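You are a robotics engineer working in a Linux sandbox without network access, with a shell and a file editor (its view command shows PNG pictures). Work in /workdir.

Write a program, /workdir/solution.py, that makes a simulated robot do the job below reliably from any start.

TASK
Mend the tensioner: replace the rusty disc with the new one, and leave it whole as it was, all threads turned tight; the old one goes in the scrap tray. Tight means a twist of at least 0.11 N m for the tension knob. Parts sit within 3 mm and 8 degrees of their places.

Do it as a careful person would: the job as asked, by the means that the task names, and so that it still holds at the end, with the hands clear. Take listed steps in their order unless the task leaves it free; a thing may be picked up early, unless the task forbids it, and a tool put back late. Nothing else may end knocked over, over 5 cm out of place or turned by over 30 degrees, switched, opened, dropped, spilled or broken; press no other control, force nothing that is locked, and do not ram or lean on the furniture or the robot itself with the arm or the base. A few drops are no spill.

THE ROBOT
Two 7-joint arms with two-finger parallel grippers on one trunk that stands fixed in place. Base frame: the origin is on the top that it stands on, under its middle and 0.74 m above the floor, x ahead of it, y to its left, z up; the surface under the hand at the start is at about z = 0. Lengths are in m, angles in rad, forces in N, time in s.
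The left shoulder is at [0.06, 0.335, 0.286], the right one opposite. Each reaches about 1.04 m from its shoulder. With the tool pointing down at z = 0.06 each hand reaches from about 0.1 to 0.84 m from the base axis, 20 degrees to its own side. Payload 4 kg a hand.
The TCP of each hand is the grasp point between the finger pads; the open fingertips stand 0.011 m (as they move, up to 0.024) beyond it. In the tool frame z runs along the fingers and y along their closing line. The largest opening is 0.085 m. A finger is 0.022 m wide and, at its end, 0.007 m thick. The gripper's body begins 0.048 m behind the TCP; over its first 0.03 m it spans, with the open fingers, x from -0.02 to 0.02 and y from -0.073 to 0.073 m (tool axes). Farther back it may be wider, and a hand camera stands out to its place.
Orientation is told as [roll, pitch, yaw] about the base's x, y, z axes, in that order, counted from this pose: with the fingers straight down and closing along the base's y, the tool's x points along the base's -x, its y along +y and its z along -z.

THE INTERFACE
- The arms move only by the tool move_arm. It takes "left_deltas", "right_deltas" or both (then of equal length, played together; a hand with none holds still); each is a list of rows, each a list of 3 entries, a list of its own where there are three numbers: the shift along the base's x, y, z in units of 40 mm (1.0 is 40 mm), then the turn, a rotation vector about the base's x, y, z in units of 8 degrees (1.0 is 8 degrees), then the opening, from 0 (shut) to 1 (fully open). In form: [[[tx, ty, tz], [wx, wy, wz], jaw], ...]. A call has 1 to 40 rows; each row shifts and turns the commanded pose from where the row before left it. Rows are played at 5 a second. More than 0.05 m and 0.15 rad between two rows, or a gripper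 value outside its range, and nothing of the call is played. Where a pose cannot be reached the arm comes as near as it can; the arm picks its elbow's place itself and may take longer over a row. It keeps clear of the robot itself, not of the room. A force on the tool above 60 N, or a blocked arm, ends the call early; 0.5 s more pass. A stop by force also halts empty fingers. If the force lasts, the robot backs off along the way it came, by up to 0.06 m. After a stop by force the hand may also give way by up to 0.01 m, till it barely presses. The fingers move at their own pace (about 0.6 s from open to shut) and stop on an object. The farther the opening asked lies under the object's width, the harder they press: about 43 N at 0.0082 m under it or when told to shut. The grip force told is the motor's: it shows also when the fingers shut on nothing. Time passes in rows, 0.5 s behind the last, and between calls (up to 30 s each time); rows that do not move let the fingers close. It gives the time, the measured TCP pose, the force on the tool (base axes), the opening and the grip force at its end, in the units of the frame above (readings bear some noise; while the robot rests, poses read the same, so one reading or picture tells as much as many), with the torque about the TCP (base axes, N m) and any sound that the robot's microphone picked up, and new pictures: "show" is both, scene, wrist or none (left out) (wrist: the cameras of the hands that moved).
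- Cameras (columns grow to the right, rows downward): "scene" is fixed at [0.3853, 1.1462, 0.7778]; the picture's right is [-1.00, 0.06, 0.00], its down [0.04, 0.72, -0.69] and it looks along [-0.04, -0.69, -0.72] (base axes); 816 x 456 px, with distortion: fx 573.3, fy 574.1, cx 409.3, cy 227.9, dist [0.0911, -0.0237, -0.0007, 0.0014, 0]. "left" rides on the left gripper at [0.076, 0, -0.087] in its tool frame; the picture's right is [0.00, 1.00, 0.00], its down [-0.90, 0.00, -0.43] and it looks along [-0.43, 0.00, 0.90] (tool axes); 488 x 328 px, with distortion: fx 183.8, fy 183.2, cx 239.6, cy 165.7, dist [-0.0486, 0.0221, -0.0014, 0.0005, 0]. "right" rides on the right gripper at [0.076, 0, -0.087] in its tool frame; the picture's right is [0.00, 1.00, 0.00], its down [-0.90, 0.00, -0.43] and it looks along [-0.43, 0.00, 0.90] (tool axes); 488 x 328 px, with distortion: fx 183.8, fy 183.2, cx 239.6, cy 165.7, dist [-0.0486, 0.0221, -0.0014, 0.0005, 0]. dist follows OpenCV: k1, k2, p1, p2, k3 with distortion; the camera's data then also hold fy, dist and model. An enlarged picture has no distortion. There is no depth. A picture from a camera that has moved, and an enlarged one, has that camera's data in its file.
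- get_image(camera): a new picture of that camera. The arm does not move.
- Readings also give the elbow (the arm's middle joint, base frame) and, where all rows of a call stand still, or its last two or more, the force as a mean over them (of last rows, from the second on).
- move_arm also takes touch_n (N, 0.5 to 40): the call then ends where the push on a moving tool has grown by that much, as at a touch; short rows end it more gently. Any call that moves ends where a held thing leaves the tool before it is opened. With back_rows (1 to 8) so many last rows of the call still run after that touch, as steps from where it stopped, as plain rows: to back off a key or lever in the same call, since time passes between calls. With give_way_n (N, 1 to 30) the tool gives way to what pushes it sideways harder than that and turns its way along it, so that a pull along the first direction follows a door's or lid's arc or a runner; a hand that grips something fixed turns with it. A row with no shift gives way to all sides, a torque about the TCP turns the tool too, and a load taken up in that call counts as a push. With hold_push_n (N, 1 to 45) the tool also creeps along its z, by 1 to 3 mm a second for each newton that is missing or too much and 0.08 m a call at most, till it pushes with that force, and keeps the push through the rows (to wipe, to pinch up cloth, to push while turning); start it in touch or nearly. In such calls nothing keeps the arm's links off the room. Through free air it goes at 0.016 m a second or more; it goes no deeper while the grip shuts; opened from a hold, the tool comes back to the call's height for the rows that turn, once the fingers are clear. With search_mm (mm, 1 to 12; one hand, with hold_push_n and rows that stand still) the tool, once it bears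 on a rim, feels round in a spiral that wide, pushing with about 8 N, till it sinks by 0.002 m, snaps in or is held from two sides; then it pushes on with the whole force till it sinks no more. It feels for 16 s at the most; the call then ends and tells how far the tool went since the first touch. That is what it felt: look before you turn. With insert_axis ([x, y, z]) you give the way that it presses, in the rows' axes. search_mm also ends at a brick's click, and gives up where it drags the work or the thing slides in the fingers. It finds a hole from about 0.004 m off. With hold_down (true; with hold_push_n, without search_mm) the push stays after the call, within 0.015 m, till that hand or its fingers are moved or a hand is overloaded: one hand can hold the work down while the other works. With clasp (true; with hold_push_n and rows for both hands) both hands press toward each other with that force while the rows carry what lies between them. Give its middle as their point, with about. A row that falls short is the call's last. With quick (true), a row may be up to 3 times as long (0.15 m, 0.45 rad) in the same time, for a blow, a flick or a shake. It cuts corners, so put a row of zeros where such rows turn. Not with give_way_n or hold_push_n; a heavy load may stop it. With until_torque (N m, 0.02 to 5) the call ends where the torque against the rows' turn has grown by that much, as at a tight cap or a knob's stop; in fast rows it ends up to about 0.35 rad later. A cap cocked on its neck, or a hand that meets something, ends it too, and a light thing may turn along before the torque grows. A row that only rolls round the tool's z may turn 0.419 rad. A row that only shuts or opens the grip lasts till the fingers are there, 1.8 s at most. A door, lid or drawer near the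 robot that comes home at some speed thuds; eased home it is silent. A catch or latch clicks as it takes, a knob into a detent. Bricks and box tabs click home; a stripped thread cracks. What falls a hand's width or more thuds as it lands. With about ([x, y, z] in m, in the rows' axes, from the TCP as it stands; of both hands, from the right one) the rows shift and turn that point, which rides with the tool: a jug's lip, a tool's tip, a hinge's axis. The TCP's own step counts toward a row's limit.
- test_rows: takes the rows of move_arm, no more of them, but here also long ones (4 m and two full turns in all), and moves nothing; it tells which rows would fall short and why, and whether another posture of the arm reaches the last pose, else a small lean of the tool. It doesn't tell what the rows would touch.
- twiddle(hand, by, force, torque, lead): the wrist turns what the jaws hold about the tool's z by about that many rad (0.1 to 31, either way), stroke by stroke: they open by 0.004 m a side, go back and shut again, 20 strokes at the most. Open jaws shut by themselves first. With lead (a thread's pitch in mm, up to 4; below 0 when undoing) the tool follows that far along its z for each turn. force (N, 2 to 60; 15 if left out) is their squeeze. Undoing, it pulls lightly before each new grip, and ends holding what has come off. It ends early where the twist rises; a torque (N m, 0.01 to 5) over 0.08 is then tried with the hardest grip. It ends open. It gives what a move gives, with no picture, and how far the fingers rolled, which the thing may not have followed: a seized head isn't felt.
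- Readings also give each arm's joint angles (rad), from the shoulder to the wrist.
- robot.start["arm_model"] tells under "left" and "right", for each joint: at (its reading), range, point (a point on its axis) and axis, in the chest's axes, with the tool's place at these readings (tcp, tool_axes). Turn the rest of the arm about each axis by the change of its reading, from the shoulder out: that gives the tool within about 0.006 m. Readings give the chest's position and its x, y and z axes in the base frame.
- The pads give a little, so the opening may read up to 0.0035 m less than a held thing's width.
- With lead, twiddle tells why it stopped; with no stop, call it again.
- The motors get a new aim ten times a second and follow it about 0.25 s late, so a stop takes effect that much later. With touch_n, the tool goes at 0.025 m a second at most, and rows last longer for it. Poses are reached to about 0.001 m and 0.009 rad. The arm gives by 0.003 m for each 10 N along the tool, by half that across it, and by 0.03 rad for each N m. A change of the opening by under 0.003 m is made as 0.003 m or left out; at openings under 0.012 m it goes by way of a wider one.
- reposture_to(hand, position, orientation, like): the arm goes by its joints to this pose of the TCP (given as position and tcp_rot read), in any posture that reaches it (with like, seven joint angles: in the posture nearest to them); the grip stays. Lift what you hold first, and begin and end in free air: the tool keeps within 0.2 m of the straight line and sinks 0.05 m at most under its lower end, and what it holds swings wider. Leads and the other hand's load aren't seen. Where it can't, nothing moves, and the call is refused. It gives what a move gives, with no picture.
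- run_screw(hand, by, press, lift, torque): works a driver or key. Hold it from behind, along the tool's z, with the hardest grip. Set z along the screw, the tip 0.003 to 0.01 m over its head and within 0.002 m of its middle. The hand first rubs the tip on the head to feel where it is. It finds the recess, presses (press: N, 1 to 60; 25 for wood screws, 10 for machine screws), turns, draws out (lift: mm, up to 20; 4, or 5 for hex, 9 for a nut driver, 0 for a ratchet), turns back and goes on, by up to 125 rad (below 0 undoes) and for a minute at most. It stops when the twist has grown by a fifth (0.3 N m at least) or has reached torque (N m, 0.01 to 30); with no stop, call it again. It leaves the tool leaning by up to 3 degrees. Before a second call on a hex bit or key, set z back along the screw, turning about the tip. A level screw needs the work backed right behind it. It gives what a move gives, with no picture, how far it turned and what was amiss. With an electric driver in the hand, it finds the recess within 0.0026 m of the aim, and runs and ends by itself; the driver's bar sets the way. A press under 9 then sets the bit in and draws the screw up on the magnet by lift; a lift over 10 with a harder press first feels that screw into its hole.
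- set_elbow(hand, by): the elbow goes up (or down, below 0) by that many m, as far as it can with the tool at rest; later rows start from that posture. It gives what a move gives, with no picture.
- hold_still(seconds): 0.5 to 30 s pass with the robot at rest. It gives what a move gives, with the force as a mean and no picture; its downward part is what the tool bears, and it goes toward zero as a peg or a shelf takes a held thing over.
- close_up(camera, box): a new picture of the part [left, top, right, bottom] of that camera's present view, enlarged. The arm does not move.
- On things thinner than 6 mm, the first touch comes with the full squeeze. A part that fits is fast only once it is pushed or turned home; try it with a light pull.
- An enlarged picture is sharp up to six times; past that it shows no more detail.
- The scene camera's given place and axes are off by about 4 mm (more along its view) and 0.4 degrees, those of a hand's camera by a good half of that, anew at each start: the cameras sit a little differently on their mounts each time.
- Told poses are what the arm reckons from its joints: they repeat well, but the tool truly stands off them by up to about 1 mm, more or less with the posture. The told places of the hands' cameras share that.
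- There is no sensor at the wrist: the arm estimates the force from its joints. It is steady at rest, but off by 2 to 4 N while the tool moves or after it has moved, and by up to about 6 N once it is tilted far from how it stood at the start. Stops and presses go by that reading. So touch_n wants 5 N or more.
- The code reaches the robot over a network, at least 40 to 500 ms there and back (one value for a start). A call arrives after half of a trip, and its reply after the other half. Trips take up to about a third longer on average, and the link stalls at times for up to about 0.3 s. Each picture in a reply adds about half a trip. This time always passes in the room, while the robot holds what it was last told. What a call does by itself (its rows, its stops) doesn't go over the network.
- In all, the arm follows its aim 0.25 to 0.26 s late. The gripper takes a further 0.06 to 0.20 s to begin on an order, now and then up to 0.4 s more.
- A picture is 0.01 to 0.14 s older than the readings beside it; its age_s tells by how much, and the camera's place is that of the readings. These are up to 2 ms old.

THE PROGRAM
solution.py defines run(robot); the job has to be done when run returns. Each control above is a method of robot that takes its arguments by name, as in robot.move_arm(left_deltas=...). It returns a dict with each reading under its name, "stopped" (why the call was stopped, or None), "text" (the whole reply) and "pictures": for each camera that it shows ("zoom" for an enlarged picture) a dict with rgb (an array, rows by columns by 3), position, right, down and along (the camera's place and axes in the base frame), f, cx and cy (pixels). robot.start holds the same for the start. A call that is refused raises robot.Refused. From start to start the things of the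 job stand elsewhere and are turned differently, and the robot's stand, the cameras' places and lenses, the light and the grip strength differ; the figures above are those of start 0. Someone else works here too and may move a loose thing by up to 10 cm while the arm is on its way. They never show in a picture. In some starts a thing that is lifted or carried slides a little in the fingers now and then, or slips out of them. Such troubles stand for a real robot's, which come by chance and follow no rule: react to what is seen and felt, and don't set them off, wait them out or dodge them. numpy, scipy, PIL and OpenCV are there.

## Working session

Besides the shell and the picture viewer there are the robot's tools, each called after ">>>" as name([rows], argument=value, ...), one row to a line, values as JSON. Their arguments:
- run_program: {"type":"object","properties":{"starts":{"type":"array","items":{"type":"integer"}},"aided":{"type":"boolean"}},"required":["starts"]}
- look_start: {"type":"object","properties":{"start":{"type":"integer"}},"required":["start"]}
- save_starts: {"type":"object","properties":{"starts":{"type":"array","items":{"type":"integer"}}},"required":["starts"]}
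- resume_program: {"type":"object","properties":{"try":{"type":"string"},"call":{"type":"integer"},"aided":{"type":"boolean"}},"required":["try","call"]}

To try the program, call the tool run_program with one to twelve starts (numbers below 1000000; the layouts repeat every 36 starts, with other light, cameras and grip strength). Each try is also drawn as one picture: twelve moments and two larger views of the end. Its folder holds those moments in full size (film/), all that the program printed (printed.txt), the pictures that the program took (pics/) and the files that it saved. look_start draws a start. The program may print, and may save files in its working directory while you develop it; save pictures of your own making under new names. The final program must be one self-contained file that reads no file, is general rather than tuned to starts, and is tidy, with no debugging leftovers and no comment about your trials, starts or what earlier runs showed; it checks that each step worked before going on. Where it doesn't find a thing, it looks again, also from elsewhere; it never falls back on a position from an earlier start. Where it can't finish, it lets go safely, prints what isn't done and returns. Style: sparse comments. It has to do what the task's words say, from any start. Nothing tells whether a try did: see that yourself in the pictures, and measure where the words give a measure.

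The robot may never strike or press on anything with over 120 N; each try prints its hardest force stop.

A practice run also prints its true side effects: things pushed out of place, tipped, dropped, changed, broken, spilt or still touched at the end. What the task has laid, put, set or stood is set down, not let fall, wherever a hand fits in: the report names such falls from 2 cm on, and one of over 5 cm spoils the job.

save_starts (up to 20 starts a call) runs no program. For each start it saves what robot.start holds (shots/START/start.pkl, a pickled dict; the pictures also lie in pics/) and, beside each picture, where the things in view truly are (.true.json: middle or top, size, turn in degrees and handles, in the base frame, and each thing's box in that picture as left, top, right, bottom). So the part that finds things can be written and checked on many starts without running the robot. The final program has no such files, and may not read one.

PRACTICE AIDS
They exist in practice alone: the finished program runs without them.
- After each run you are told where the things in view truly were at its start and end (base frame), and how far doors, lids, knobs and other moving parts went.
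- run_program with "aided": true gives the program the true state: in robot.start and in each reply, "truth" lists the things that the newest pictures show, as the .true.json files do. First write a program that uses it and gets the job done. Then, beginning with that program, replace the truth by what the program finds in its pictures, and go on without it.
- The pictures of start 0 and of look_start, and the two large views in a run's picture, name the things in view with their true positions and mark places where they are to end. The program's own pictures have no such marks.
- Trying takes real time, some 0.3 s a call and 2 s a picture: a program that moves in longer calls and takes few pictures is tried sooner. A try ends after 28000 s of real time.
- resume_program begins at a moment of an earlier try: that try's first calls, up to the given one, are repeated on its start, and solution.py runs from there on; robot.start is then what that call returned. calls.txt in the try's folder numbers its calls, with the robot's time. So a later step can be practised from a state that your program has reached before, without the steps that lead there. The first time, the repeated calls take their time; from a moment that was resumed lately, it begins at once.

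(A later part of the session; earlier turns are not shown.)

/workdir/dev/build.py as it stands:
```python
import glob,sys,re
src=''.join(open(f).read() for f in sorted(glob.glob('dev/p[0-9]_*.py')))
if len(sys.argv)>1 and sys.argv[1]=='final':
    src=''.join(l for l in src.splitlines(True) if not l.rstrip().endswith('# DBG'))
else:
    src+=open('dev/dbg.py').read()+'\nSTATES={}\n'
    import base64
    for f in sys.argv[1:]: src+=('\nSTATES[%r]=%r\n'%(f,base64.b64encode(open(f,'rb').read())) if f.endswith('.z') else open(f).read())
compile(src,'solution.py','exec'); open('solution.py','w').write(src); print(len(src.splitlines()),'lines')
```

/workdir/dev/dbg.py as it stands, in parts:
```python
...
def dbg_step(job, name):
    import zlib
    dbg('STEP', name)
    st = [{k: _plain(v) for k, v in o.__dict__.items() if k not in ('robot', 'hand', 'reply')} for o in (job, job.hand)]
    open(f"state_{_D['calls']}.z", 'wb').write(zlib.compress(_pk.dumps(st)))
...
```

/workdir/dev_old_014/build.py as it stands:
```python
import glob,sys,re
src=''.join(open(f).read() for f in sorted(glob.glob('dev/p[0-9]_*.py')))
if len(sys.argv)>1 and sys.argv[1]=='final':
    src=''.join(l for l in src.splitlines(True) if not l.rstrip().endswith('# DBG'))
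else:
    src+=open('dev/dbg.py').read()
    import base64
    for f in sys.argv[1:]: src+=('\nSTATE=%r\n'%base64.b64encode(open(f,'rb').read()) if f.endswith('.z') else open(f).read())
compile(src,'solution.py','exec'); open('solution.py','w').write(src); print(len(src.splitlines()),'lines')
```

>>> run_program(starts=[0,1,2,3,4,6,7,8], aided=true)

```text
start 0: the program crashed; ended at 4 s after 3 calls; force stops 0; side effects: none; picture: runs/024_start0/film.png
truly, at the start (base frame, m): tensioner plate middle [0.525, 0.556, 0.045], turned -133.0 degrees; disc middle [0.554, 0.726, 0.024], turned -129.0 degrees; pressure collar middle [0.558, 0.58, 0.051], turned -133.0 degrees; tension spring middle [0.558, 0.58, 0.062], turned -133.0 degrees; disc middle [0.504, 0.521, 0.044], turned -133.0 degrees; pressure collar middle [0.504, 0.521, 0.051], turned -133.0 degrees; tension spring middle [0.504, 0.521, 0.062], turned -133.0 degrees; tension knob middle [0.558, 0.58, 0.078], turned -133.0 degrees; tension knob middle [0.504, 0.521, 0.078], turned -133.0 degrees; rusty disc middle [0.558, 0.58, 0.044], turned -133.0 degrees; scrap top [0.342, 0.467, 0.013], turned -129.0 degrees; scrap tray middle [0.342, 0.467, 0.02], turned -129.0 degrees; tensioner leaflet middle [0.518, 0.215, 0.133], turned -126.0 degrees; repair board middle [0.476, 0.583, 0.016], turned -129.0 degrees
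truly, at the end (base frame, m): tensioner plate middle [0.525, 0.556, 0.045], turned -133.0 degrees; disc middle [0.554, 0.726, 0.024], turned -129.0 degrees; pressure collar middle [0.558, 0.58, 0.051], turned -133.0 degrees; tension spring middle [0.558, 0.58, 0.062], turned -133.0 degrees; disc middle [0.504, 0.521, 0.044], turned -133.0 degrees; pressure collar middle [0.504, 0.521, 0.051], turned -133.0 degrees; tension spring middle [0.504, 0.521, 0.062], turned -133.0 degrees; tension knob middle [0.558, 0.58, 0.078], turned -133.0 degrees; tension knob middle [0.504, 0.521, 0.078], turned -133.0 degrees; rusty disc middle [0.558, 0.58, 0.044], turned -133.0 degrees; scrap top [0.342, 0.467, 0.013], turned -129.0 degrees; repair board middle [0.476, 0.583, 0.016], turned -129.0 degrees; scrap tray middle [0.342, 0.467, 0.02], turned -129.0 degrees; tensioner leaflet middle [0.518, 0.215, 0.133], turned -126.0 degrees
Traceback (most recent call last):
  File "solution.py", line 1482, in run
    dbg_step(job, steps[0][0])
    ~~~~~~~~^^^^^^^^^^^^^^^^^^
  File "solution.py", line 1395, in dbg_step
    open(f"state_{_D['calls']}.z", 'wb').write(zlib.compress(_pk.dumps(st)))
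                                                             ~~~~~~~~~^^^^
AttributeError: Can't get local object 'run.<locals>.take_hold'

start 1: the program crashed; ended at 3 s after 3 calls; force stops 0; side effects: none; picture: runs/024_start1/film.png
truly, at the start (base frame, m): tensioner plate middle [0.416, 0.534, 0.045], turned -148.0 degrees; disc middle [0.485, 0.592, 0.026], turned -148.0 degrees; pressure collar middle [0.455, 0.549, 0.051], turned -148.0 degrees; tension spring middle [0.455, 0.549, 0.062], turned -148.0 degrees; disc middle [0.387, 0.506, 0.044], turned -148.0 degrees; pressure collar middle [0.387, 0.506, 0.051], turned -148.0 degrees; tension spring middle [0.387, 0.506, 0.062], turned -148.0 degrees; tension knob middle [0.454, 0.549, 0.078], turned -148.0 degrees; tension knob middle [0.387, 0.506, 0.078], turned -148.0 degrees; rusty disc middle [0.455, 0.549, 0.044], turned -148.0 degrees; scrap top [0.263, 0.408, 0.013], turned -144.0 degrees; tensioner leaflet middle [0.451, 0.134, 0.133], turned -133.0 degrees; repair board middle [0.369, 0.478, 0.016], turned -146.0 degrees; scrap tray middle [0.263, 0.408, 0.02], turned -144.0 degrees
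truly, at the end (base frame, m): tensioner plate middle [0.416, 0.534, 0.045], turned -148.0 degrees; disc middle [0.485, 0.592, 0.026], turned -148.0 degrees; pressure collar middle [0.455, 0.549, 0.051], turned -148.0 degrees; tension spring middle [0.455, 0.549, 0.062], turned -148.0 degrees; disc middle [0.387, 0.506, 0.044], turned -148.0 degrees; pressure collar middle [0.387, 0.506, 0.051], turned -148.0 degrees; tension spring middle [0.387, 0.506, 0.062], turned -148.0 degrees; tension knob middle [0.454, 0.549, 0.078], turned -148.0 degrees; tension knob middle [0.387, 0.506, 0.078], turned -148.0 degrees; rusty disc middle [0.455, 0.549, 0.044], turned -148.0 degrees; scrap top [0.263, 0.408, 0.013], turned -144.0 degrees; repair board middle [0.369, 0.478, 0.016], turned -146.0 degrees; tensioner leaflet middle [0.451, 0.134, 0.133], turned -133.0 degrees; scrap tray middle [0.263, 0.408, 0.02], turned -144.0 degrees
Traceback (most recent call last):
  File "solution.py", line 1482, in run
    dbg_step(job, steps[0][0])
    ~~~~~~~~^^^^^^^^^^^^^^^^^^
  File "solution.py", line 1395, in dbg_step
    open(f"state_{_D['calls']}.z", 'wb').write(zlib.compress(_pk.dumps(st)))
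                                                             ~~~~~~~~~^^^^
AttributeError: Can't get local object 'run.<locals>.take_hold'

start 2: the program crashed; ended at 4 s after 3 calls; force stops 0; side effects: none; picture: runs/024_start2/film.png
truly, at the start (base frame, m): tensioner plate middle [0.35, 0.586, 0.045], turned -131.0 degrees; disc middle [0.478, 0.681, 0.024], turned -141.0 degrees; disc middle [0.33, 0.551, 0.044], turned -131.0 degrees; pressure collar middle [0.33, 0.551, 0.051], turned -131.0 degrees; tension spring middle [0.33, 0.551, 0.062], turned -131.0 degrees; tension knob middle [0.383, 0.611, 0.078], turned -131.0 degrees; tension knob middle [0.33, 0.551, 0.078], turned -131.0 degrees; rusty disc middle [0.383, 0.611, 0.044], turned -131.0 degrees; scrap top [0.218, 0.47, 0.013], turned -141.0 degrees; repair board middle [0.373, 0.557, 0.016], turned -141.0 degrees; tensioner leaflet middle [0.486, 0.289, 0.133], turned -138.0 degrees; scrap tray middle [0.218, 0.47, 0.02], turned -141.0 degrees
truly, at the end (base frame, m): tensioner plate middle [0.35, 0.586, 0.045], turned -131.0 degrees; disc middle [0.478, 0.681, 0.024], turned -141.0 degrees; disc middle [0.33, 0.551, 0.044], turned -131.0 degrees; pressure collar middle [0.33, 0.551, 0.051], turned -131.0 degrees; tension spring middle [0.33, 0.551, 0.062], turned -131.0 degrees; tension knob middle [0.383, 0.611, 0.078], turned -131.0 degrees; tension knob middle [0.33, 0.551, 0.078], turned -131.0 degrees; rusty disc middle [0.383, 0.611, 0.044], turned -131.0 degrees; scrap top [0.218, 0.47, 0.013], turned -141.0 degrees; repair board middle [0.373, 0.557, 0.016], turned -141.0 degrees; scrap tray middle [0.218, 0.47, 0.02], turned -141.0 degrees;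 tensioner leaflet middle [0.486, 0.289, 0.133], turned -138.0 degrees
Traceback (most recent call last):
  File "solution.py", line 1482, in run
    dbg_step(job, steps[0][0])
    ~~~~~~~~^^^^^^^^^^^^^^^^^^
  File "solution.py", line 1395, in dbg_step
    open(f"state_{_D['calls']}.z", 'wb').write(zlib.compress(_pk.dumps(st)))
                                                             ~~~~~~~~~^^^^
AttributeError: Can't get local object 'run.<locals>.take_hold'

start 3: the program crashed; ended at 3 s after 3 calls; force stops 0; side effects: none; picture: runs/024_start3/film.png
truly, at the start (base frame, m): tensioner plate middle [0.386, 0.479, 0.045], turned -160.0 degrees; disc middle [0.454, 0.6, 0.024], turned -131.0 degrees; pressure collar middle [0.426, 0.485, 0.051], turned -160.0 degrees; tension spring middle [0.426, 0.485, 0.062], turned -160.0 degrees; disc middle [0.351, 0.458, 0.044], turned -160.0 degrees; pressure collar middle [0.351, 0.458, 0.051], turned -160.0 degrees; tension spring middle [0.351, 0.458, 0.062], turned -160.0 degrees; tension knob middle [0.426, 0.485, 0.078], turned -160.0 degrees; tension knob middle [0.351, 0.458, 0.078], turned -160.0 degrees; rusty disc middle [0.426, 0.485, 0.044], turned -160.0 degrees; scrap top [0.292, 0.35, 0.013], turned 121.0 degrees; tensioner leaflet middle [0.421, 0.125, 0.133], turned -132.0 degrees; repair board middle [0.372, 0.459, 0.016], turned -131.0 degrees; scrap tray middle [0.292, 0.35, 0.02], turned 121.0 degrees
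truly, at the end (base frame, m): tensioner plate middle [0.386, 0.479, 0.045], turned -160.0 degrees; disc middle [0.454, 0.6, 0.024], turned -131.0 degrees; pressure collar middle [0.426, 0.485, 0.051], turned -160.0 degrees; tension spring middle [0.426, 0.485, 0.062], turned -160.0 degrees; disc middle [0.351, 0.458, 0.044], turned -160.0 degrees; pressure collar middle [0.351, 0.458, 0.051], turned -160.0 degrees; tension spring middle [0.351, 0.458, 0.062], turned -160.0 degrees; tension knob middle [0.426, 0.485, 0.078], turned -160.0 degrees; tension knob middle [0.351, 0.458, 0.078], turned -160.0 degrees; rusty disc middle [0.426, 0.485, 0.044], turned -160.0 degrees; scrap top [0.292, 0.35, 0.013], turned 121.0 degrees; tensioner leaflet middle [0.421, 0.125, 0.133], turned -132.0 degrees; repair board middle [0.372, 0.459, 0.016], turned -131.0 degrees; scrap tray middle [0.292, 0.35, 0.02], turned 121.0 degrees
Traceback (most recent call last):
  File "solution.py", line 1482, in run
    dbg_step(job, steps[0][0])
    ~~~~~~~~^^^^^^^^^^^^^^^^^^
  File "solution.py", line 1395, in dbg_step
    open(f"state_{_D['calls']}.z", 'wb').write(zlib.compress(_pk.dumps(st)))
                                                             ~~~~~~~~~^^^^
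AttributeError: Can't get local object 'run.<locals>.take_hold'

start 4: the program crashed; ended at 4 s after 3 calls; force stops 0; side effects: none; picture: runs/024_start4/film.png
truly, at the start (base frame, m): tensioner plate middle [0.386, 0.608, 0.045], turned -115.0 degrees; disc middle [0.475, 0.732, 0.024], turned -126.0 degrees; pressure collar middle [0.411, 0.641, 0.051], turned -115.0 degrees; disc middle [0.377, 0.569, 0.044], turned -115.0 degrees; pressure collar middle [0.377, 0.569, 0.051], turned -115.0 degrees; tension spring middle [0.377, 0.569, 0.062], turned -115.0 degrees; tension knob middle [0.411, 0.641, 0.078], turned -115.0 degrees; tension knob middle [0.377, 0.569, 0.078], turned -115.0 degrees; rusty disc middle [0.411, 0.641, 0.044], turned -115.0 degrees; scrap top [0.277, 0.462, 0.013], turned -126.0 degrees; tensioner leaflet middle [0.477, 0.243, 0.133], turned -136.0 degrees; repair board middle [0.404, 0.585, 0.016], turned -126.0 degrees; scrap tray middle [0.277, 0.462, 0.02], turned -126.0 degrees
truly, at the end (base frame, m): tensioner plate middle [0.386, 0.608, 0.045], turned -115.0 degrees; disc middle [0.475, 0.732, 0.024], turned -126.0 degrees; pressure collar middle [0.411, 0.641, 0.051], turned -115.0 degrees; disc middle [0.377, 0.569, 0.044], turned -115.0 degrees; pressure collar middle [0.377, 0.569, 0.051], turned -115.0 degrees; tension spring middle [0.377, 0.569, 0.062], turned -115.0 degrees; tension knob middle [0.411, 0.641, 0.078], turned -115.0 degrees; tension knob middle [0.377, 0.569, 0.078], turned -115.0 degrees; rusty disc middle [0.411, 0.641, 0.044], turned -115.0 degrees; scrap top [0.277, 0.462, 0.013], turned -126.0 degrees; repair board middle [0.404, 0.585, 0.016], turned -126.0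 degrees; tensioner leaflet middle [0.477, 0.243, 0.133], turned -136.0 degrees; scrap tray middle [0.277, 0.462, 0.02], turned -126.0 degrees
Traceback (most recent call last):
  File "solution.py", line 1482, in run
    dbg_step(job, steps[0][0])
    ~~~~~~~~^^^^^^^^^^^^^^^^^^
  File "solution.py", line 1395, in dbg_step
    open(f"state_{_D['calls']}.z", 'wb').write(zlib.compress(_pk.dumps(st)))
                                                             ~~~~~~~~~^^^^
AttributeError: Can't get local object 'run.<locals>.take_hold'

start 6: the program crashed; ended at 3 s after 3 calls; force stops 0; side effects: none; picture: runs/024_start6/film.png
truly, at the start (base frame, m): tensioner plate middle [0.404, 0.446, 0.045], turned -157.0 degrees; disc middle [0.508, 0.603, 0.024], turned -137.0 degrees; pressure collar middle [0.443, 0.454, 0.051], turned -157.0 degrees; tension spring middle [0.443, 0.454, 0.062], turned -157.0 degrees; disc middle [0.37, 0.423, 0.044], turned -157.0 degrees; pressure collar middle [0.37, 0.423, 0.051], turned -157.0 degrees; tension spring middle [0.37, 0.423, 0.062], turned -157.0 degrees; tension knob middle [0.443, 0.454, 0.078], turned -157.0 degrees; tension knob middle [0.37, 0.423, 0.078], turned -157.0 degrees; rusty disc middle [0.443, 0.454, 0.044], turned -157.0 degrees; scrap top [0.261, 0.376, 0.013], turned -137.0 degrees; tensioner leaflet middle [0.508, 0.191, 0.133], turned -136.0 degrees; repair board middle [0.41, 0.472, 0.016], turned -137.0 degrees; scrap tray middle [0.261, 0.376, 0.02], turned -137.0 degrees
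truly, at the end (base frame, m): tensioner plate middle [0.404, 0.446, 0.045], turned -157.0 degrees; disc middle [0.508, 0.603, 0.024], turned -137.0 degrees; pressure collar middle [0.443, 0.454, 0.051], turned -157.0 degrees; tension spring middle [0.443, 0.454, 0.062], turned -157.0 degrees; disc middle [0.37, 0.423, 0.044], turned -157.0 degrees; pressure collar middle [0.37, 0.423, 0.051], turned -157.0 degrees; tension spring middle [0.37, 0.423, 0.062], turned -157.0 degrees; tension knob middle [0.443, 0.454, 0.078], turned -157.0 degrees; tension knob middle [0.37, 0.423, 0.078], turned -157.0 degrees; rusty disc middle [0.443, 0.454, 0.044], turned -157.0 degrees; scrap top [0.261, 0.376, 0.013], turned -137.0 degrees; repair board middle [0.41, 0.472, 0.016], turned -137.0 degrees; tensioner leaflet middle [0.508, 0.191, 0.133], turned -136.0 degrees; scrap tray middle [0.261, 0.376, 0.02], turned -137.0 degrees
Traceback (most recent call last):
  File "solution.py", line 1482, in run
    dbg_step(job, steps[0][0])
    ~~~~~~~~^^^^^^^^^^^^^^^^^^
  File "solution.py", line 1395, in dbg_step
    open(f"state_{_D['calls']}.z", 'wb').write(zlib.compress(_pk.dumps(st)))
                                                             ~~~~~~~~~^^^^
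AttributeError: Can't get local object 'run.<locals>.take_hold'

start 7: the program crashed; ended at 4 s after 3 calls; force stops 0; side effects: none; picture: runs/024_start7/film.png
truly, at the start (base frame, m): tensioner plate middle [0.371, 0.592, 0.045], turned -86.0 degrees; disc middle [0.422, 0.705, 0.024], turned -130.0 degrees; pressure collar middle [0.376, 0.632, 0.051], turned -86.0 degrees; disc middle [0.382, 0.552, 0.044], turned -86.0 degrees; pressure collar middle [0.382, 0.552, 0.051], turned -86.0 degrees; tension spring middle [0.382, 0.552, 0.062], turned -86.0 degrees; tension knob middle [0.376, 0.632, 0.078], turned -86.0 degrees; tension knob middle [0.382, 0.552, 0.078], turned -86.0 degrees; rusty disc middle [0.376, 0.632, 0.044], turned -86.0 degrees; scrap top [0.209, 0.447, 0.013], turned -130.0 degrees; tensioner leaflet middle [0.443, 0.282, 0.133], turned -137.0 degrees; repair board middle [0.343, 0.563, 0.016], turned -130.0 degrees; scrap tray middle [0.209, 0.447, 0.02], turned -130.0 degrees
truly, at the end (base frame, m): tensioner plate middle [0.371, 0.592, 0.045], turned -86.0 degrees; disc middle [0.422, 0.705, 0.024], turned -130.0 degrees; pressure collar middle [0.376, 0.632, 0.051], turned -86.0 degrees; disc middle [0.382, 0.552, 0.044], turned -86.0 degrees; pressure collar middle [0.382, 0.552, 0.051], turned -86.0 degrees; tension knob middle [0.376, 0.632, 0.078], turned -86.0 degrees; tension knob middle [0.382, 0.552, 0.078], turned -86.0 degrees; rusty disc middle [0.376, 0.632, 0.044], turned -86.0 degrees; scrap top [0.209, 0.447, 0.013], turned -130.0 degrees; repair board middle [0.343, 0.563, 0.016], turned -130.0 degrees; scrap tray middle [0.209, 0.447, 0.02], turned -130.0 degrees; tensioner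 leaflet middle [0.443, 0.282, 0.133], turned -137.0 degrees
Traceback (most recent call last):
  File "solution.py", line 1482, in run
    dbg_step(job, steps[0][0])
    ~~~~~~~~^^^^^^^^^^^^^^^^^^
  File "solution.py", line 1395, in dbg_step
    open(f"state_{_D['calls']}.z", 'wb').write(zlib.compress(_pk.dumps(st)))
                                                             ~~~~~~~~~^^^^
AttributeError: Can't get local object 'run.<locals>.take_hold'

start 8: the program crashed; ended at 3 s after 3 calls; force stops 0; side effects: none; picture: runs/024_start8/film.png
truly, at the start (base frame, m): tensioner plate middle [0.498, 0.537, 0.045], turned -126.0 degrees; disc middle [0.468, 0.623, 0.024], turned -131.0 degrees; pressure collar middle [0.528, 0.565, 0.051], turned -126.0 degrees; tension spring middle [0.528, 0.565, 0.062], turned -126.0 degrees; disc middle [0.481, 0.5, 0.044], turned -126.0 degrees; pressure collar middle [0.481, 0.5, 0.051], turned -126.0 degrees; tension spring middle [0.481, 0.5, 0.062], turned -126.0 degrees; tension knob middle [0.528, 0.565, 0.078], turned -126.0 degrees; tension knob middle [0.481, 0.5, 0.078], turned -126.0 degrees; rusty disc middle [0.528, 0.565, 0.044], turned -126.0 degrees; scrap top [0.352, 0.394, 0.013], turned 34.0 degrees; tensioner leaflet middle [0.48, 0.162, 0.133], turned -123.0 degrees; repair board middle [0.385, 0.483, 0.016], turned -131.0 degrees; scrap tray middle [0.352, 0.394, 0.02], turned 34.0 degrees
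truly, at the end (base frame, m): tensioner plate middle [0.498, 0.537, 0.045], turned -126.0 degrees; disc middle [0.468, 0.623, 0.024], turned -131.0 degrees; pressure collar middle [0.528, 0.565, 0.051], turned -126.0 degrees; tension spring middle [0.528, 0.565, 0.062], turned -126.0 degrees; disc middle [0.481, 0.5, 0.044], turned -126.0 degrees; pressure collar middle [0.481, 0.5, 0.051], turned -126.0 degrees; tension spring middle [0.481, 0.5, 0.062], turned -126.0 degrees; tension knob middle [0.528, 0.565, 0.078], turned -126.0 degrees; tension knob middle [0.481, 0.5, 0.078], turned -126.0 degrees; rusty disc middle [0.528, 0.565, 0.044], turned -126.0 degrees; scrap top [0.352, 0.394, 0.013], turned 34.0 degrees; tensioner leaflet middle [0.48, 0.162, 0.133], turned -123.0 degrees; repair board middle [0.385, 0.483, 0.016], turned -131.0 degrees; scrap tray middle [0.352, 0.394, 0.02], turned 34.0 degrees
Traceback (most recent call last):
  File "solution.py", line 1482, in run
    dbg_step(job, steps[0][0])
    ~~~~~~~~^^^^^^^^^^^^^^^^^^
  File "solution.py", line 1395, in dbg_step
    open(f"state_{_D['calls']}.z", 'wb').write(zlib.compress(_pk.dumps(st)))
                                                             ~~~~~~~~~^^^^
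AttributeError: Can't get local object 'run.<locals>.take_hold'
```

```bash
cd /workdir && sed -i "s/if k not in ('robot', 'hand', 'reply')}/if k not in ('robot', 'hand', 'reply') and not callable(v)}/" dev/dbg.py && python3 dev/build.py dev/h_drop.py && grep -n "not callable" solution.py | cut -c1-80 && rm -rf runs/024_*
```

```text
1488 lines
1394:    st = [{k: _plain(v) for k, v in o.__dict__.items() if k not in ('robot'
```

>>> run_program(starts=[0,1,2,3,4,6,7,8], aided=true)

```text
start 0: the program ran to its end; ended at 1190 s after 562 calls; force stops 0; side effects: none; picture: runs/025_start0/film.png
truly, at the start (base frame, m): tensioner plate middle [0.525, 0.556, 0.045], turned -133.0 degrees; disc middle [0.554, 0.726, 0.024], turned -129.0 degrees; pressure collar middle [0.558, 0.58, 0.051], turned -133.0 degrees; tension spring middle [0.558, 0.58, 0.062], turned -133.0 degrees; disc middle [0.504, 0.521, 0.044], turned -133.0 degrees; pressure collar middle [0.504, 0.521, 0.051], turned -133.0 degrees; tension spring middle [0.504, 0.521, 0.062], turned -133.0 degrees; tension knob middle [0.558, 0.58, 0.078], turned -133.0 degrees; tension knob middle [0.504, 0.521, 0.078], turned -133.0 degrees; rusty disc middle [0.558, 0.58, 0.044], turned -133.0 degrees; scrap top [0.342, 0.467, 0.013], turned -129.0 degrees; scrap tray middle [0.342, 0.467, 0.02], turned -129.0 degrees; tensioner leaflet middle [0.518, 0.215, 0.133], turned -126.0 degrees; repair board middle [0.476, 0.583, 0.016], turned -129.0 degrees
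truly, at the end (base frame, m): tensioner plate middle [0.527, 0.555, 0.045], turned -134.0 degrees; disc middle [0.561, 0.578, 0.044], turned -129.0 degrees; pressure collar middle [0.561, 0.578, 0.051], turned -147.0 degrees; tension spring middle [0.56, 0.578, 0.063], turned -9.0 degrees; disc middle [0.505, 0.521, 0.044], turned -134.0 degrees; pressure collar middle [0.505, 0.521, 0.051], turned -134.0 degrees; tension spring middle [0.505, 0.521, 0.062], turned -134.0 degrees; tension knob middle [0.561, 0.578, 0.084], turned 62.0 degrees; tension knob middle [0.505, 0.521, 0.078], turned -134.0 degrees; rusty disc middle [0.338, 0.459, 0.016], turned 170.0 degrees; scrap top [0.342, 0.467, 0.013], turned -129.0 degrees; repair board middle [0.476, 0.584, 0.016], turned -129.0 degrees; scrap tray middle [0.342, 0.467, 0.02], turned -129.0 degrees; tensioner leaflet middle [0.518, 0.215, 0.133], turned -126.0 degrees
all ok

start 1: the program ran to its end; ended at 771 s after 460 calls; force stops 0; side effects: none; picture: runs/025_start1/film.png
truly, at the start (base frame, m): tensioner plate middle [0.416, 0.534, 0.045], turned -148.0 degrees; disc middle [0.485, 0.592, 0.026], turned -148.0 degrees; pressure collar middle [0.455, 0.549, 0.051], turned -148.0 degrees; tension spring middle [0.455, 0.549, 0.062], turned -148.0 degrees; disc middle [0.387, 0.506, 0.044], turned -148.0 degrees; pressure collar middle [0.387, 0.506, 0.051], turned -148.0 degrees; tension spring middle [0.387, 0.506, 0.062], turned -148.0 degrees; tension knob middle [0.454, 0.549, 0.078], turned -148.0 degrees; tension knob middle [0.387, 0.506, 0.078], turned -148.0 degrees; rusty disc middle [0.455, 0.549, 0.044], turned -148.0 degrees; scrap top [0.263, 0.408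, 0.013], turned -144.0 degrees; tensioner leaflet middle [0.451, 0.134, 0.133], turned -133.0 degrees; repair board middle [0.369, 0.478, 0.016], turned -146.0 degrees; scrap tray middle [0.263, 0.408, 0.02], turned -144.0 degrees
truly, at the end (base frame, m): tensioner plate middle [0.416, 0.534, 0.045], turned -147.0 degrees; disc middle [0.455, 0.55, 0.044], turned -92.0 degrees; pressure collar middle [0.455, 0.549, 0.051], turned 9.0 degrees; tension spring middle [0.455, 0.549, 0.063], turned 30.0 degrees; disc middle [0.387, 0.506, 0.044], turned -148.0 degrees; pressure collar middle [0.388, 0.506, 0.051], turned -148.0 degrees; tension spring middle [0.388, 0.506, 0.062], turned -148.0 degrees; tension knob middle [0.454, 0.549, 0.084], turned -164.0 degrees; tension knob middle [0.387, 0.506, 0.078], turned -147.0 degrees; rusty disc middle [0.265, 0.409, 0.016], turned 7.0 degrees; scrap top [0.263, 0.408, 0.013], turned -144.0 degrees; repair board middle [0.368, 0.478, 0.016], turned -146.0 degrees; scrap tray middle [0.263, 0.408, 0.02], turned -144.0 degrees; tensioner leaflet middle [0.451, 0.134, 0.133], turned -133.0 degrees
all ok

start 2: the program ran to its end; ended at 723 s after 341 calls; force stops 0; side effects: tu rusty was dropped, not set down; picture: runs/025_start2/film.png
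truly, at the start (base frame, m): tensioner plate middle [0.35, 0.586, 0.045], turned -131.0 degrees; disc middle [0.478, 0.681, 0.024], turned -141.0 degrees; disc middle [0.33, 0.551, 0.044], turned -131.0 degrees; pressure collar middle [0.33, 0.551, 0.051], turned -131.0 degrees; tension spring middle [0.33, 0.551, 0.062], turned -131.0 degrees; tension knob middle [0.383, 0.611, 0.078], turned -131.0 degrees; tension knob middle [0.33, 0.551, 0.078], turned -131.0 degrees; rusty disc middle [0.383, 0.611, 0.044], turned -131.0 degrees; scrap top [0.218, 0.47, 0.013], turned -141.0 degrees; repair board middle [0.373, 0.557, 0.016], turned -141.0 degrees; tensioner leaflet middle [0.486, 0.289, 0.133], turned -138.0 degrees; scrap tray middle [0.218, 0.47, 0.02], turned -141.0 degrees
truly, at the end (base frame, m): tensioner plate middle [0.351, 0.586, 0.045], turned -132.0 degrees; disc middle [0.478, 0.681, 0.024], turned -141.0 degrees; pressure collar middle [0.451, 0.634, 0.013], turned -110.0 degrees; tension spring middle [0.507, 0.539, 0.017], turned -89.0 degrees; disc middle [0.33, 0.551, 0.044], turned -132.0 degrees; pressure collar middle [0.33, 0.551, 0.051], turned -132.0 degrees; tension spring middle [0.33, 0.551, 0.062], turned -132.0 degrees; tension knob middle [0.442, 0.561, 0.017], turned -112.0 degrees; tension knob middle [0.33, 0.551, 0.078], turned -132.0 degrees; rusty disc middle [0.279, 0.57, 0.024], turned -110.0 degrees; scrap top [0.218, 0.47, 0.013], turned -141.0 degrees; scrap tray middle [0.218, 0.47, 0.02], turned -141.0 degrees; repair board middle [0.373, 0.557, 0.016], turned -141.0 degrees; tensioner leaflet middle [0.486, 0.289, 0.133], turned -138.0 degrees
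GAVE UP scrapping the rusty disc scrapping the rusty disc failed 6 times

start 3: the program ran to its end; ended at 790 s after 414 calls; force stops 0; side effects: none; picture: runs/025_start3/film.png
truly, at the start (base frame, m): tensioner plate middle [0.386, 0.479, 0.045], turned -160.0 degrees; disc middle [0.454, 0.6, 0.024], turned -131.0 degrees; pressure collar middle [0.426, 0.485, 0.051], turned -160.0 degrees; tension spring middle [0.426, 0.485, 0.062], turned -160.0 degrees; disc middle [0.351, 0.458, 0.044], turned -160.0 degrees; pressure collar middle [0.351, 0.458, 0.051], turned -160.0 degrees; tension spring middle [0.351, 0.458, 0.062], turned -160.0 degrees; tension knob middle [0.426, 0.485, 0.078], turned -160.0 degrees; tension knob middle [0.351, 0.458, 0.078], turned -160.0 degrees; rusty disc middle [0.426, 0.485, 0.044], turned -160.0 degrees; scrap top [0.292, 0.35, 0.013], turned 121.0 degrees; tensioner leaflet middle [0.421, 0.125, 0.133], turned -132.0 degrees; repair board middle [0.372, 0.459, 0.016], turned -131.0 degrees; scrap tray middle [0.292, 0.35, 0.02], turned 121.0 degrees
truly, at the end (base frame, m): tensioner plate middle [0.386, 0.48, 0.045], turned -160.0 degrees; disc middle [0.426, 0.486, 0.044], turned -77.0 degrees; pressure collar middle [0.427, 0.486, 0.051], turned -138.0 degrees; tension spring middle [0.426, 0.486, 0.063], turned -168.0 degrees; disc middle [0.351, 0.458, 0.044], turned -160.0 degrees; pressure collar middle [0.351, 0.458, 0.051], turned -160.0 degrees; tension spring middle [0.351, 0.458, 0.062], turned -160.0 degrees; tension knob middle [0.427, 0.486, 0.084], turned 168.0 degrees; tension knob middle [0.351, 0.458, 0.078], turned -160.0 degrees; rusty disc middle [0.291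, 0.352, 0.016], turned 122.0 degrees; scrap top [0.292, 0.35, 0.013], turned 121.0 degrees; repair board middle [0.372, 0.459, 0.016], turned -131.0 degrees; tensioner leaflet middle [0.421, 0.125, 0.133], turned -132.0 degrees; scrap tray middle [0.292, 0.35, 0.02], turned 121.0 degrees
all ok

start 4: the program ran to its end; ended at 572 s after 271 calls; force stops 0; side effects: none; picture: runs/025_start4/film.png
truly, at the start (base frame, m): tensioner plate middle [0.386, 0.608, 0.045], turned -115.0 degrees; disc middle [0.475, 0.732, 0.024], turned -126.0 degrees; pressure collar middle [0.411, 0.641, 0.051], turned -115.0 degrees; disc middle [0.377, 0.569, 0.044], turned -115.0 degrees; pressure collar middle [0.377, 0.569, 0.051], turned -115.0 degrees; tension spring middle [0.377, 0.569, 0.062], turned -115.0 degrees; tension knob middle [0.411, 0.641, 0.078], turned -115.0 degrees; tension knob middle [0.377, 0.569, 0.078], turned -115.0 degrees; rusty disc middle [0.411, 0.641, 0.044], turned -115.0 degrees; scrap top [0.277, 0.462, 0.013], turned -126.0 degrees; tensioner leaflet middle [0.477, 0.243, 0.133], turned -136.0 degrees; repair board middle [0.404, 0.585, 0.016], turned -126.0 degrees; scrap tray middle [0.277, 0.462, 0.02], turned -126.0 degrees
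truly, at the end (base frame, m): tensioner plate middle [0.387, 0.608, 0.045], turned -116.0 degrees; disc middle [0.448, 0.684, 0.012], turned 66.0 degrees; pressure collar middle [0.467, 0.664, 0.013], turned -99.0 degrees; tension spring middle [0.433, 0.649, 0.033], turned -53.0 degrees; disc middle [0.377, 0.569, 0.044], turned -116.0 degrees; pressure collar middle [0.377, 0.569, 0.051], turned -116.0 degrees; tension spring middle [0.377, 0.569, 0.062], turned -116.0 degrees; tension knob middle [0.481, 0.605, 0.017], turned -108.0 degrees; tension knob middle [0.377, 0.569, 0.078], turned -116.0 degrees; rusty disc middle [0.278, 0.46, 0.016], turned 61.0 degrees; scrap top [0.277, 0.462, 0.013], turned -126.0 degrees; repair board middle [0.404, 0.585, 0.016], turned -126.0 degrees; scrap tray middle [0.277, 0.462, 0.02], turned -126.0 degrees; tensioner leaflet middle [0.477, 0.243, 0.133], turned -136.0 degrees
GAVE UP putting on the new disc putting on the new disc failed 6 times

start 6: the program ran to its end; ended at 538 s after 284 calls; force stops 0; side effects: none; picture: runs/025_start6/film.png
truly, at the start (base frame, m): tensioner plate middle [0.404, 0.446, 0.045], turned -157.0 degrees; disc middle [0.508, 0.603, 0.024], turned -137.0 degrees; pressure collar middle [0.443, 0.454, 0.051], turned -157.0 degrees; tension spring middle [0.443, 0.454, 0.062], turned -157.0 degrees; disc middle [0.37, 0.423, 0.044], turned -157.0 degrees; pressure collar middle [0.37, 0.423, 0.051], turned -157.0 degrees; tension spring middle [0.37, 0.423, 0.062], turned -157.0 degrees; tension knob middle [0.443, 0.454, 0.078], turned -157.0 degrees; tension knob middle [0.37, 0.423, 0.078], turned -157.0 degrees; rusty disc middle [0.443, 0.454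, 0.044], turned -157.0 degrees; scrap top [0.261, 0.376, 0.013], turned -137.0 degrees; tensioner leaflet middle [0.508, 0.191, 0.133], turned -136.0 degrees; repair board middle [0.41, 0.472, 0.016], turned -137.0 degrees; scrap tray middle [0.261, 0.376, 0.02], turned -137.0 degrees
truly, at the end (base frame, m): tensioner plate middle [0.404, 0.446, 0.045], turned -157.0 degrees; disc middle [0.507, 0.603, 0.024], turned -137.0 degrees; pressure collar middle [0.454, 0.536, 0.013], turned -150.0 degrees; tension spring middle [0.419, 0.517, 0.016], turned -157.0 degrees; disc middle [0.37, 0.423, 0.044], turned -157.0 degrees; pressure collar middle [0.37, 0.423, 0.051], turned -157.0 degrees; tension spring middle [0.37, 0.423, 0.062], turned -157.0 degrees; tension knob middle [0.517, 0.494, 0.017], turned -165.0 degrees; tension knob middle [0.37, 0.423, 0.078], turned -157.0 degrees; rusty disc middle [0.401, 0.435, 0.028], turned -141.0 degrees; scrap top [0.261, 0.376, 0.013], turned -137.0 degrees; repair board middle [0.41, 0.472, 0.016], turned -137.0 degrees; scrap tray middle [0.261, 0.376, 0.02], turned -137.0 degrees; tensioner leaflet middle [0.508, 0.191, 0.133], turned -136.0 degrees
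GAVE UP scrapping the rusty disc scrapping the rusty disc failed 6 times

start 7: the program ran to its end; ended at 1020 s after 603 calls; force stops 0; side effects: none; picture: runs/025_start7/film.png
truly, at the start (base frame, m): tensioner plate middle [0.371, 0.592, 0.045], turned -86.0 degrees; disc middle [0.422, 0.705, 0.024], turned -130.0 degrees; pressure collar middle [0.376, 0.632, 0.051], turned -86.0 degrees; disc middle [0.382, 0.552, 0.044], turned -86.0 degrees; pressure collar middle [0.382, 0.552, 0.051], turned -86.0 degrees; tension spring middle [0.382, 0.552, 0.062], turned -86.0 degrees; tension knob middle [0.376, 0.632, 0.078], turned -86.0 degrees; tension knob middle [0.382, 0.552, 0.078], turned -86.0 degrees; rusty disc middle [0.376, 0.632, 0.044], turned -86.0 degrees; scrap top [0.209, 0.447, 0.013], turned -130.0 degrees; tensioner leaflet middle [0.443, 0.282, 0.133], turned -137.0 degrees; repair board middle [0.343, 0.563, 0.016], turned -130.0 degrees; scrap tray middle [0.209, 0.447, 0.02], turned -130.0 degrees
truly, at the end (base frame, m): tensioner plate middle [0.371, 0.592, 0.045], turned -87.0 degrees; disc middle [0.409, 0.673, 0.023], turned -153.0 degrees; pressure collar middle [0.354, 0.718, 0.013], turned -78.0 degrees; tension spring middle [0.286, 0.611, 0.017], turned -75.0 degrees; disc middle [0.382, 0.552, 0.044], turned -87.0 degrees; pressure collar middle [0.382, 0.552, 0.051], turned -87.0 degrees; tension knob middle [0.457, 0.644, 0.017], turned -75.0 degrees; tension knob middle [0.382, 0.552, 0.078], turned -87.0 degrees; rusty disc middle [0.201, 0.441, 0.016], turned -79.0 degrees; scrap top [0.209, 0.447, 0.013], turned -130.0 degrees; repair board middle [0.343, 0.563, 0.016], turned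 -130.0 degrees; scrap tray middle [0.209, 0.447, 0.02], turned -130.0 degrees; tensioner leaflet middle [0.443, 0.282, 0.133], turned -137.0 degrees
GAVE UP putting on the new disc putting on the new disc failed 6 times

start 8: the program ran to its end; ended at 690 s after 349 calls; force stops 0; side effects: none; picture: runs/025_start8/film.png
truly, at the start (base frame, m): tensioner plate middle [0.498, 0.537, 0.045], turned -126.0 degrees; disc middle [0.468, 0.623, 0.024], turned -131.0 degrees; pressure collar middle [0.528, 0.565, 0.051], turned -126.0 degrees; tension spring middle [0.528, 0.565, 0.062], turned -126.0 degrees; disc middle [0.481, 0.5, 0.044], turned -126.0 degrees; pressure collar middle [0.481, 0.5, 0.051], turned -126.0 degrees; tension spring middle [0.481, 0.5, 0.062], turned -126.0 degrees; tension knob middle [0.528, 0.565, 0.078], turned -126.0 degrees; tension knob middle [0.481, 0.5, 0.078], turned -126.0 degrees; rusty disc middle [0.528, 0.565, 0.044], turned -126.0 degrees; scrap top [0.352, 0.394, 0.013], turned 34.0 degrees; tensioner leaflet middle [0.48, 0.162, 0.133], turned -123.0 degrees; repair board middle [0.385, 0.483, 0.016], turned -131.0 degrees; scrap tray middle [0.352, 0.394, 0.02], turned 34.0 degrees
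truly, at the end (base frame, m): tensioner plate middle [0.498, 0.537, 0.045], turned -126.0 degrees; disc middle [0.529, 0.564, 0.044], turned 136.0 degrees; pressure collar middle [0.445, 0.562, 0.013], turned -100.0 degrees; tension spring middle [0.472, 0.581, 0.016], turned -54.0 degrees; disc middle [0.481, 0.499, 0.044], turned -126.0 degrees; pressure collar middle [0.481, 0.499, 0.051], turned -126.0 degrees; tension spring middle [0.481, 0.499, 0.062], turned -126.0 degrees; tension knob middle [0.497, 0.568, 0.033], turned -49.0 degrees; tension knob middle [0.481, 0.499, 0.078], turned -126.0 degrees; rusty disc middle [0.35, 0.398, 0.016], turned 4.0 degrees; scrap top [0.352, 0.394, 0.013], turned 34.0 degrees; repair board middle [0.385, 0.483, 0.016], turned -131.0 degrees; scrap tray middle [0.352, 0.394, 0.02], turned 34.0 degrees; tensioner leaflet middle [0.48, 0.162, 0.133], turned -123.0 degrees
GAVE UP putting on the collar putting on the collar failed 6 times
```

```bash
cd /workdir && for s in 0 1 2 3 4 6 7 8; do echo "== $s"; grep -E "LANDED|TROUBLE" runs/025_start$s/dbg.txt | grep -v "slipped out" | sed -E 's/^ *([0-9.]+) //' | cut -c1-120 | awk '{k=$0; sub(/^c[0-9]+ /,"",k); if(k==p){n++} else {if(n)print "   (+" n ")"; n=0; print}; p=k} END{if(n)print "   (+" n ")"}'; done
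```

```text
== 0
c47 LANDED red knob (0.613 0.644 0.017) tilt 0 from post 85
c67 LANDED spring (0.483 0.64 0.017) tilt 0 from post 101
c96 LANDED collar (0.445 0.594 0.013) tilt 0 from post 118
c120 LANDED rusty disc (0.474 0.592 0.012) tilt 180 from post 89
c190 LANDED new disc (0.553 0.726 0.024) tilt 0 from post 150
c244 LANDED collar (0.445 0.593 0.013) tilt 0 from post 118
c299 LANDED spring (0.465 0.647 0.016) tilt 90 from post 119
c432 LANDED red knob (0.574 0.727 0.023) tilt 146 from post 151
c466 TROUBLE putting on the knob it is no longer there
== 1
c43 LANDED red knob (0.499 0.479 0.017) tilt 0 from post 82
c72 LANDED spring (0.548 0.55 0.017) tilt 0 from post 93
c96 LANDED collar (0.455 0.548 0.051) tilt 0 from post 1
c134 LANDED rusty disc (0.379 0.424 0.012) tilt 180 from post 145
c204 LANDED new disc (0.477 0.571 0.028) tilt 0 from post 32
c268 LANDED collar (0.415 0.438 0.013) tilt 180 from post 117
c332 LANDED spring (0.582 0.528 0.016) tilt 90 from post 129
c426 LANDED red knob (0.493 0.492 0.017) tilt 0 from post 68
== 2
c43 LANDED red knob (0.442 0.561 0.017) tilt 0 from post 77
c103 LANDED spring (0.507 0.539 0.017) tilt 0 from post 143
c127 LANDED collar (0.451 0.634 0.013) tilt 0 from post 71
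c160 LANDED rusty disc (0.279 0.57 0.024) tilt 131 from post 112
c202 TROUBLE scrapping the rusty disc the rusty disc was not found
   (+4)
== 3
c39 LANDED red knob (0.484 0.509 0.017) tilt 0 from post 62
c68 LANDED spring (0.382 0.573 0.017) tilt 0 from post 98
c91 LANDED collar (0.426 0.485 0.051) tilt 0 from post 1
c129 LANDED rusty disc (0.427 0.486 0.044) tilt 0 from post 1
c177 LANDED new disc (0.449 0.56 0.012) tilt 0 from post 78
c241 LANDED collar (0.41 0.404 0.013) tilt 0 from post 83
c297 LANDED spring (0.383 0.572 0.017) tilt 0 from post 96
c307 TROUBLE putting on the spring it is no longer there
c379 LANDED red knob (0.479 0.509 0.017) tilt 0 from post 57
== 4
c47 LANDED red knob (0.48 0.605 0.017) tilt 0 from post 79
c62 LANDED spring (0.433 0.649 0.033) tilt 180 from post 23
c86 LANDED collar (0.467 0.664 0.013) tilt 0 from post 60
c119 LANDED rusty disc (0.377 0.604 0.028) tilt 180 from post 51
c180 LANDED new disc (0.448 0.684 0.012) tilt 180 from post 56
c202 TROUBLE putting on the new disc the fingers did not get down around it
   (+4)
== 6
c43 LANDED red knob (0.517 0.494 0.017) tilt 0 from post 84
c67 LANDED spring (0.419 0.517 0.016) tilt 90 from post 68
c145 LANDED collar (0.454 0.536 0.013) tilt 0 from post 83
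c178 LANDED rusty disc (0.401 0.435 0.028) tilt 0 from post 47
c203 TROUBLE scrapping the rusty disc it is no longer there
   (+4)
== 7
c43 LANDED red knob (0.457 0.644 0.017) tilt 0 from post 82
c75 LANDED spring (0.286 0.611 0.017) tilt 0 from post 93
c101 LANDED collar (0.354 0.718 0.013) tilt 0 from post 89
c125 LANDED rusty disc (0.377 0.631 0.044) tilt 0 from post 1
c173 LANDED new disc (0.409 0.673 0.023) tilt 47 from post 52
c278 TROUBLE putting on the new disc a place could not be reached
   (+2)
c518 TROUBLE putting on the new disc the new disc was not found
   (+1)
== 8
c38 LANDED red knob (0.497 0.568 0.033) tilt 0 from post 31
c62 LANDED spring (0.472 0.581 0.016) tilt 90 from post 58
c86 LANDED collar (0.528 0.564 0.051) tilt 0 from post 0
c124 LANDED rusty disc (0.48 0.533 0.028) tilt 180 from post 57
c194 LANDED new disc (0.521 0.608 0.028) tilt 180 from post 44
c258 LANDED collar (0.445 0.562 0.013) tilt 0 from post 83
c280 TROUBLE putting on the collar the fingers did not get down around it
   (+4)
```

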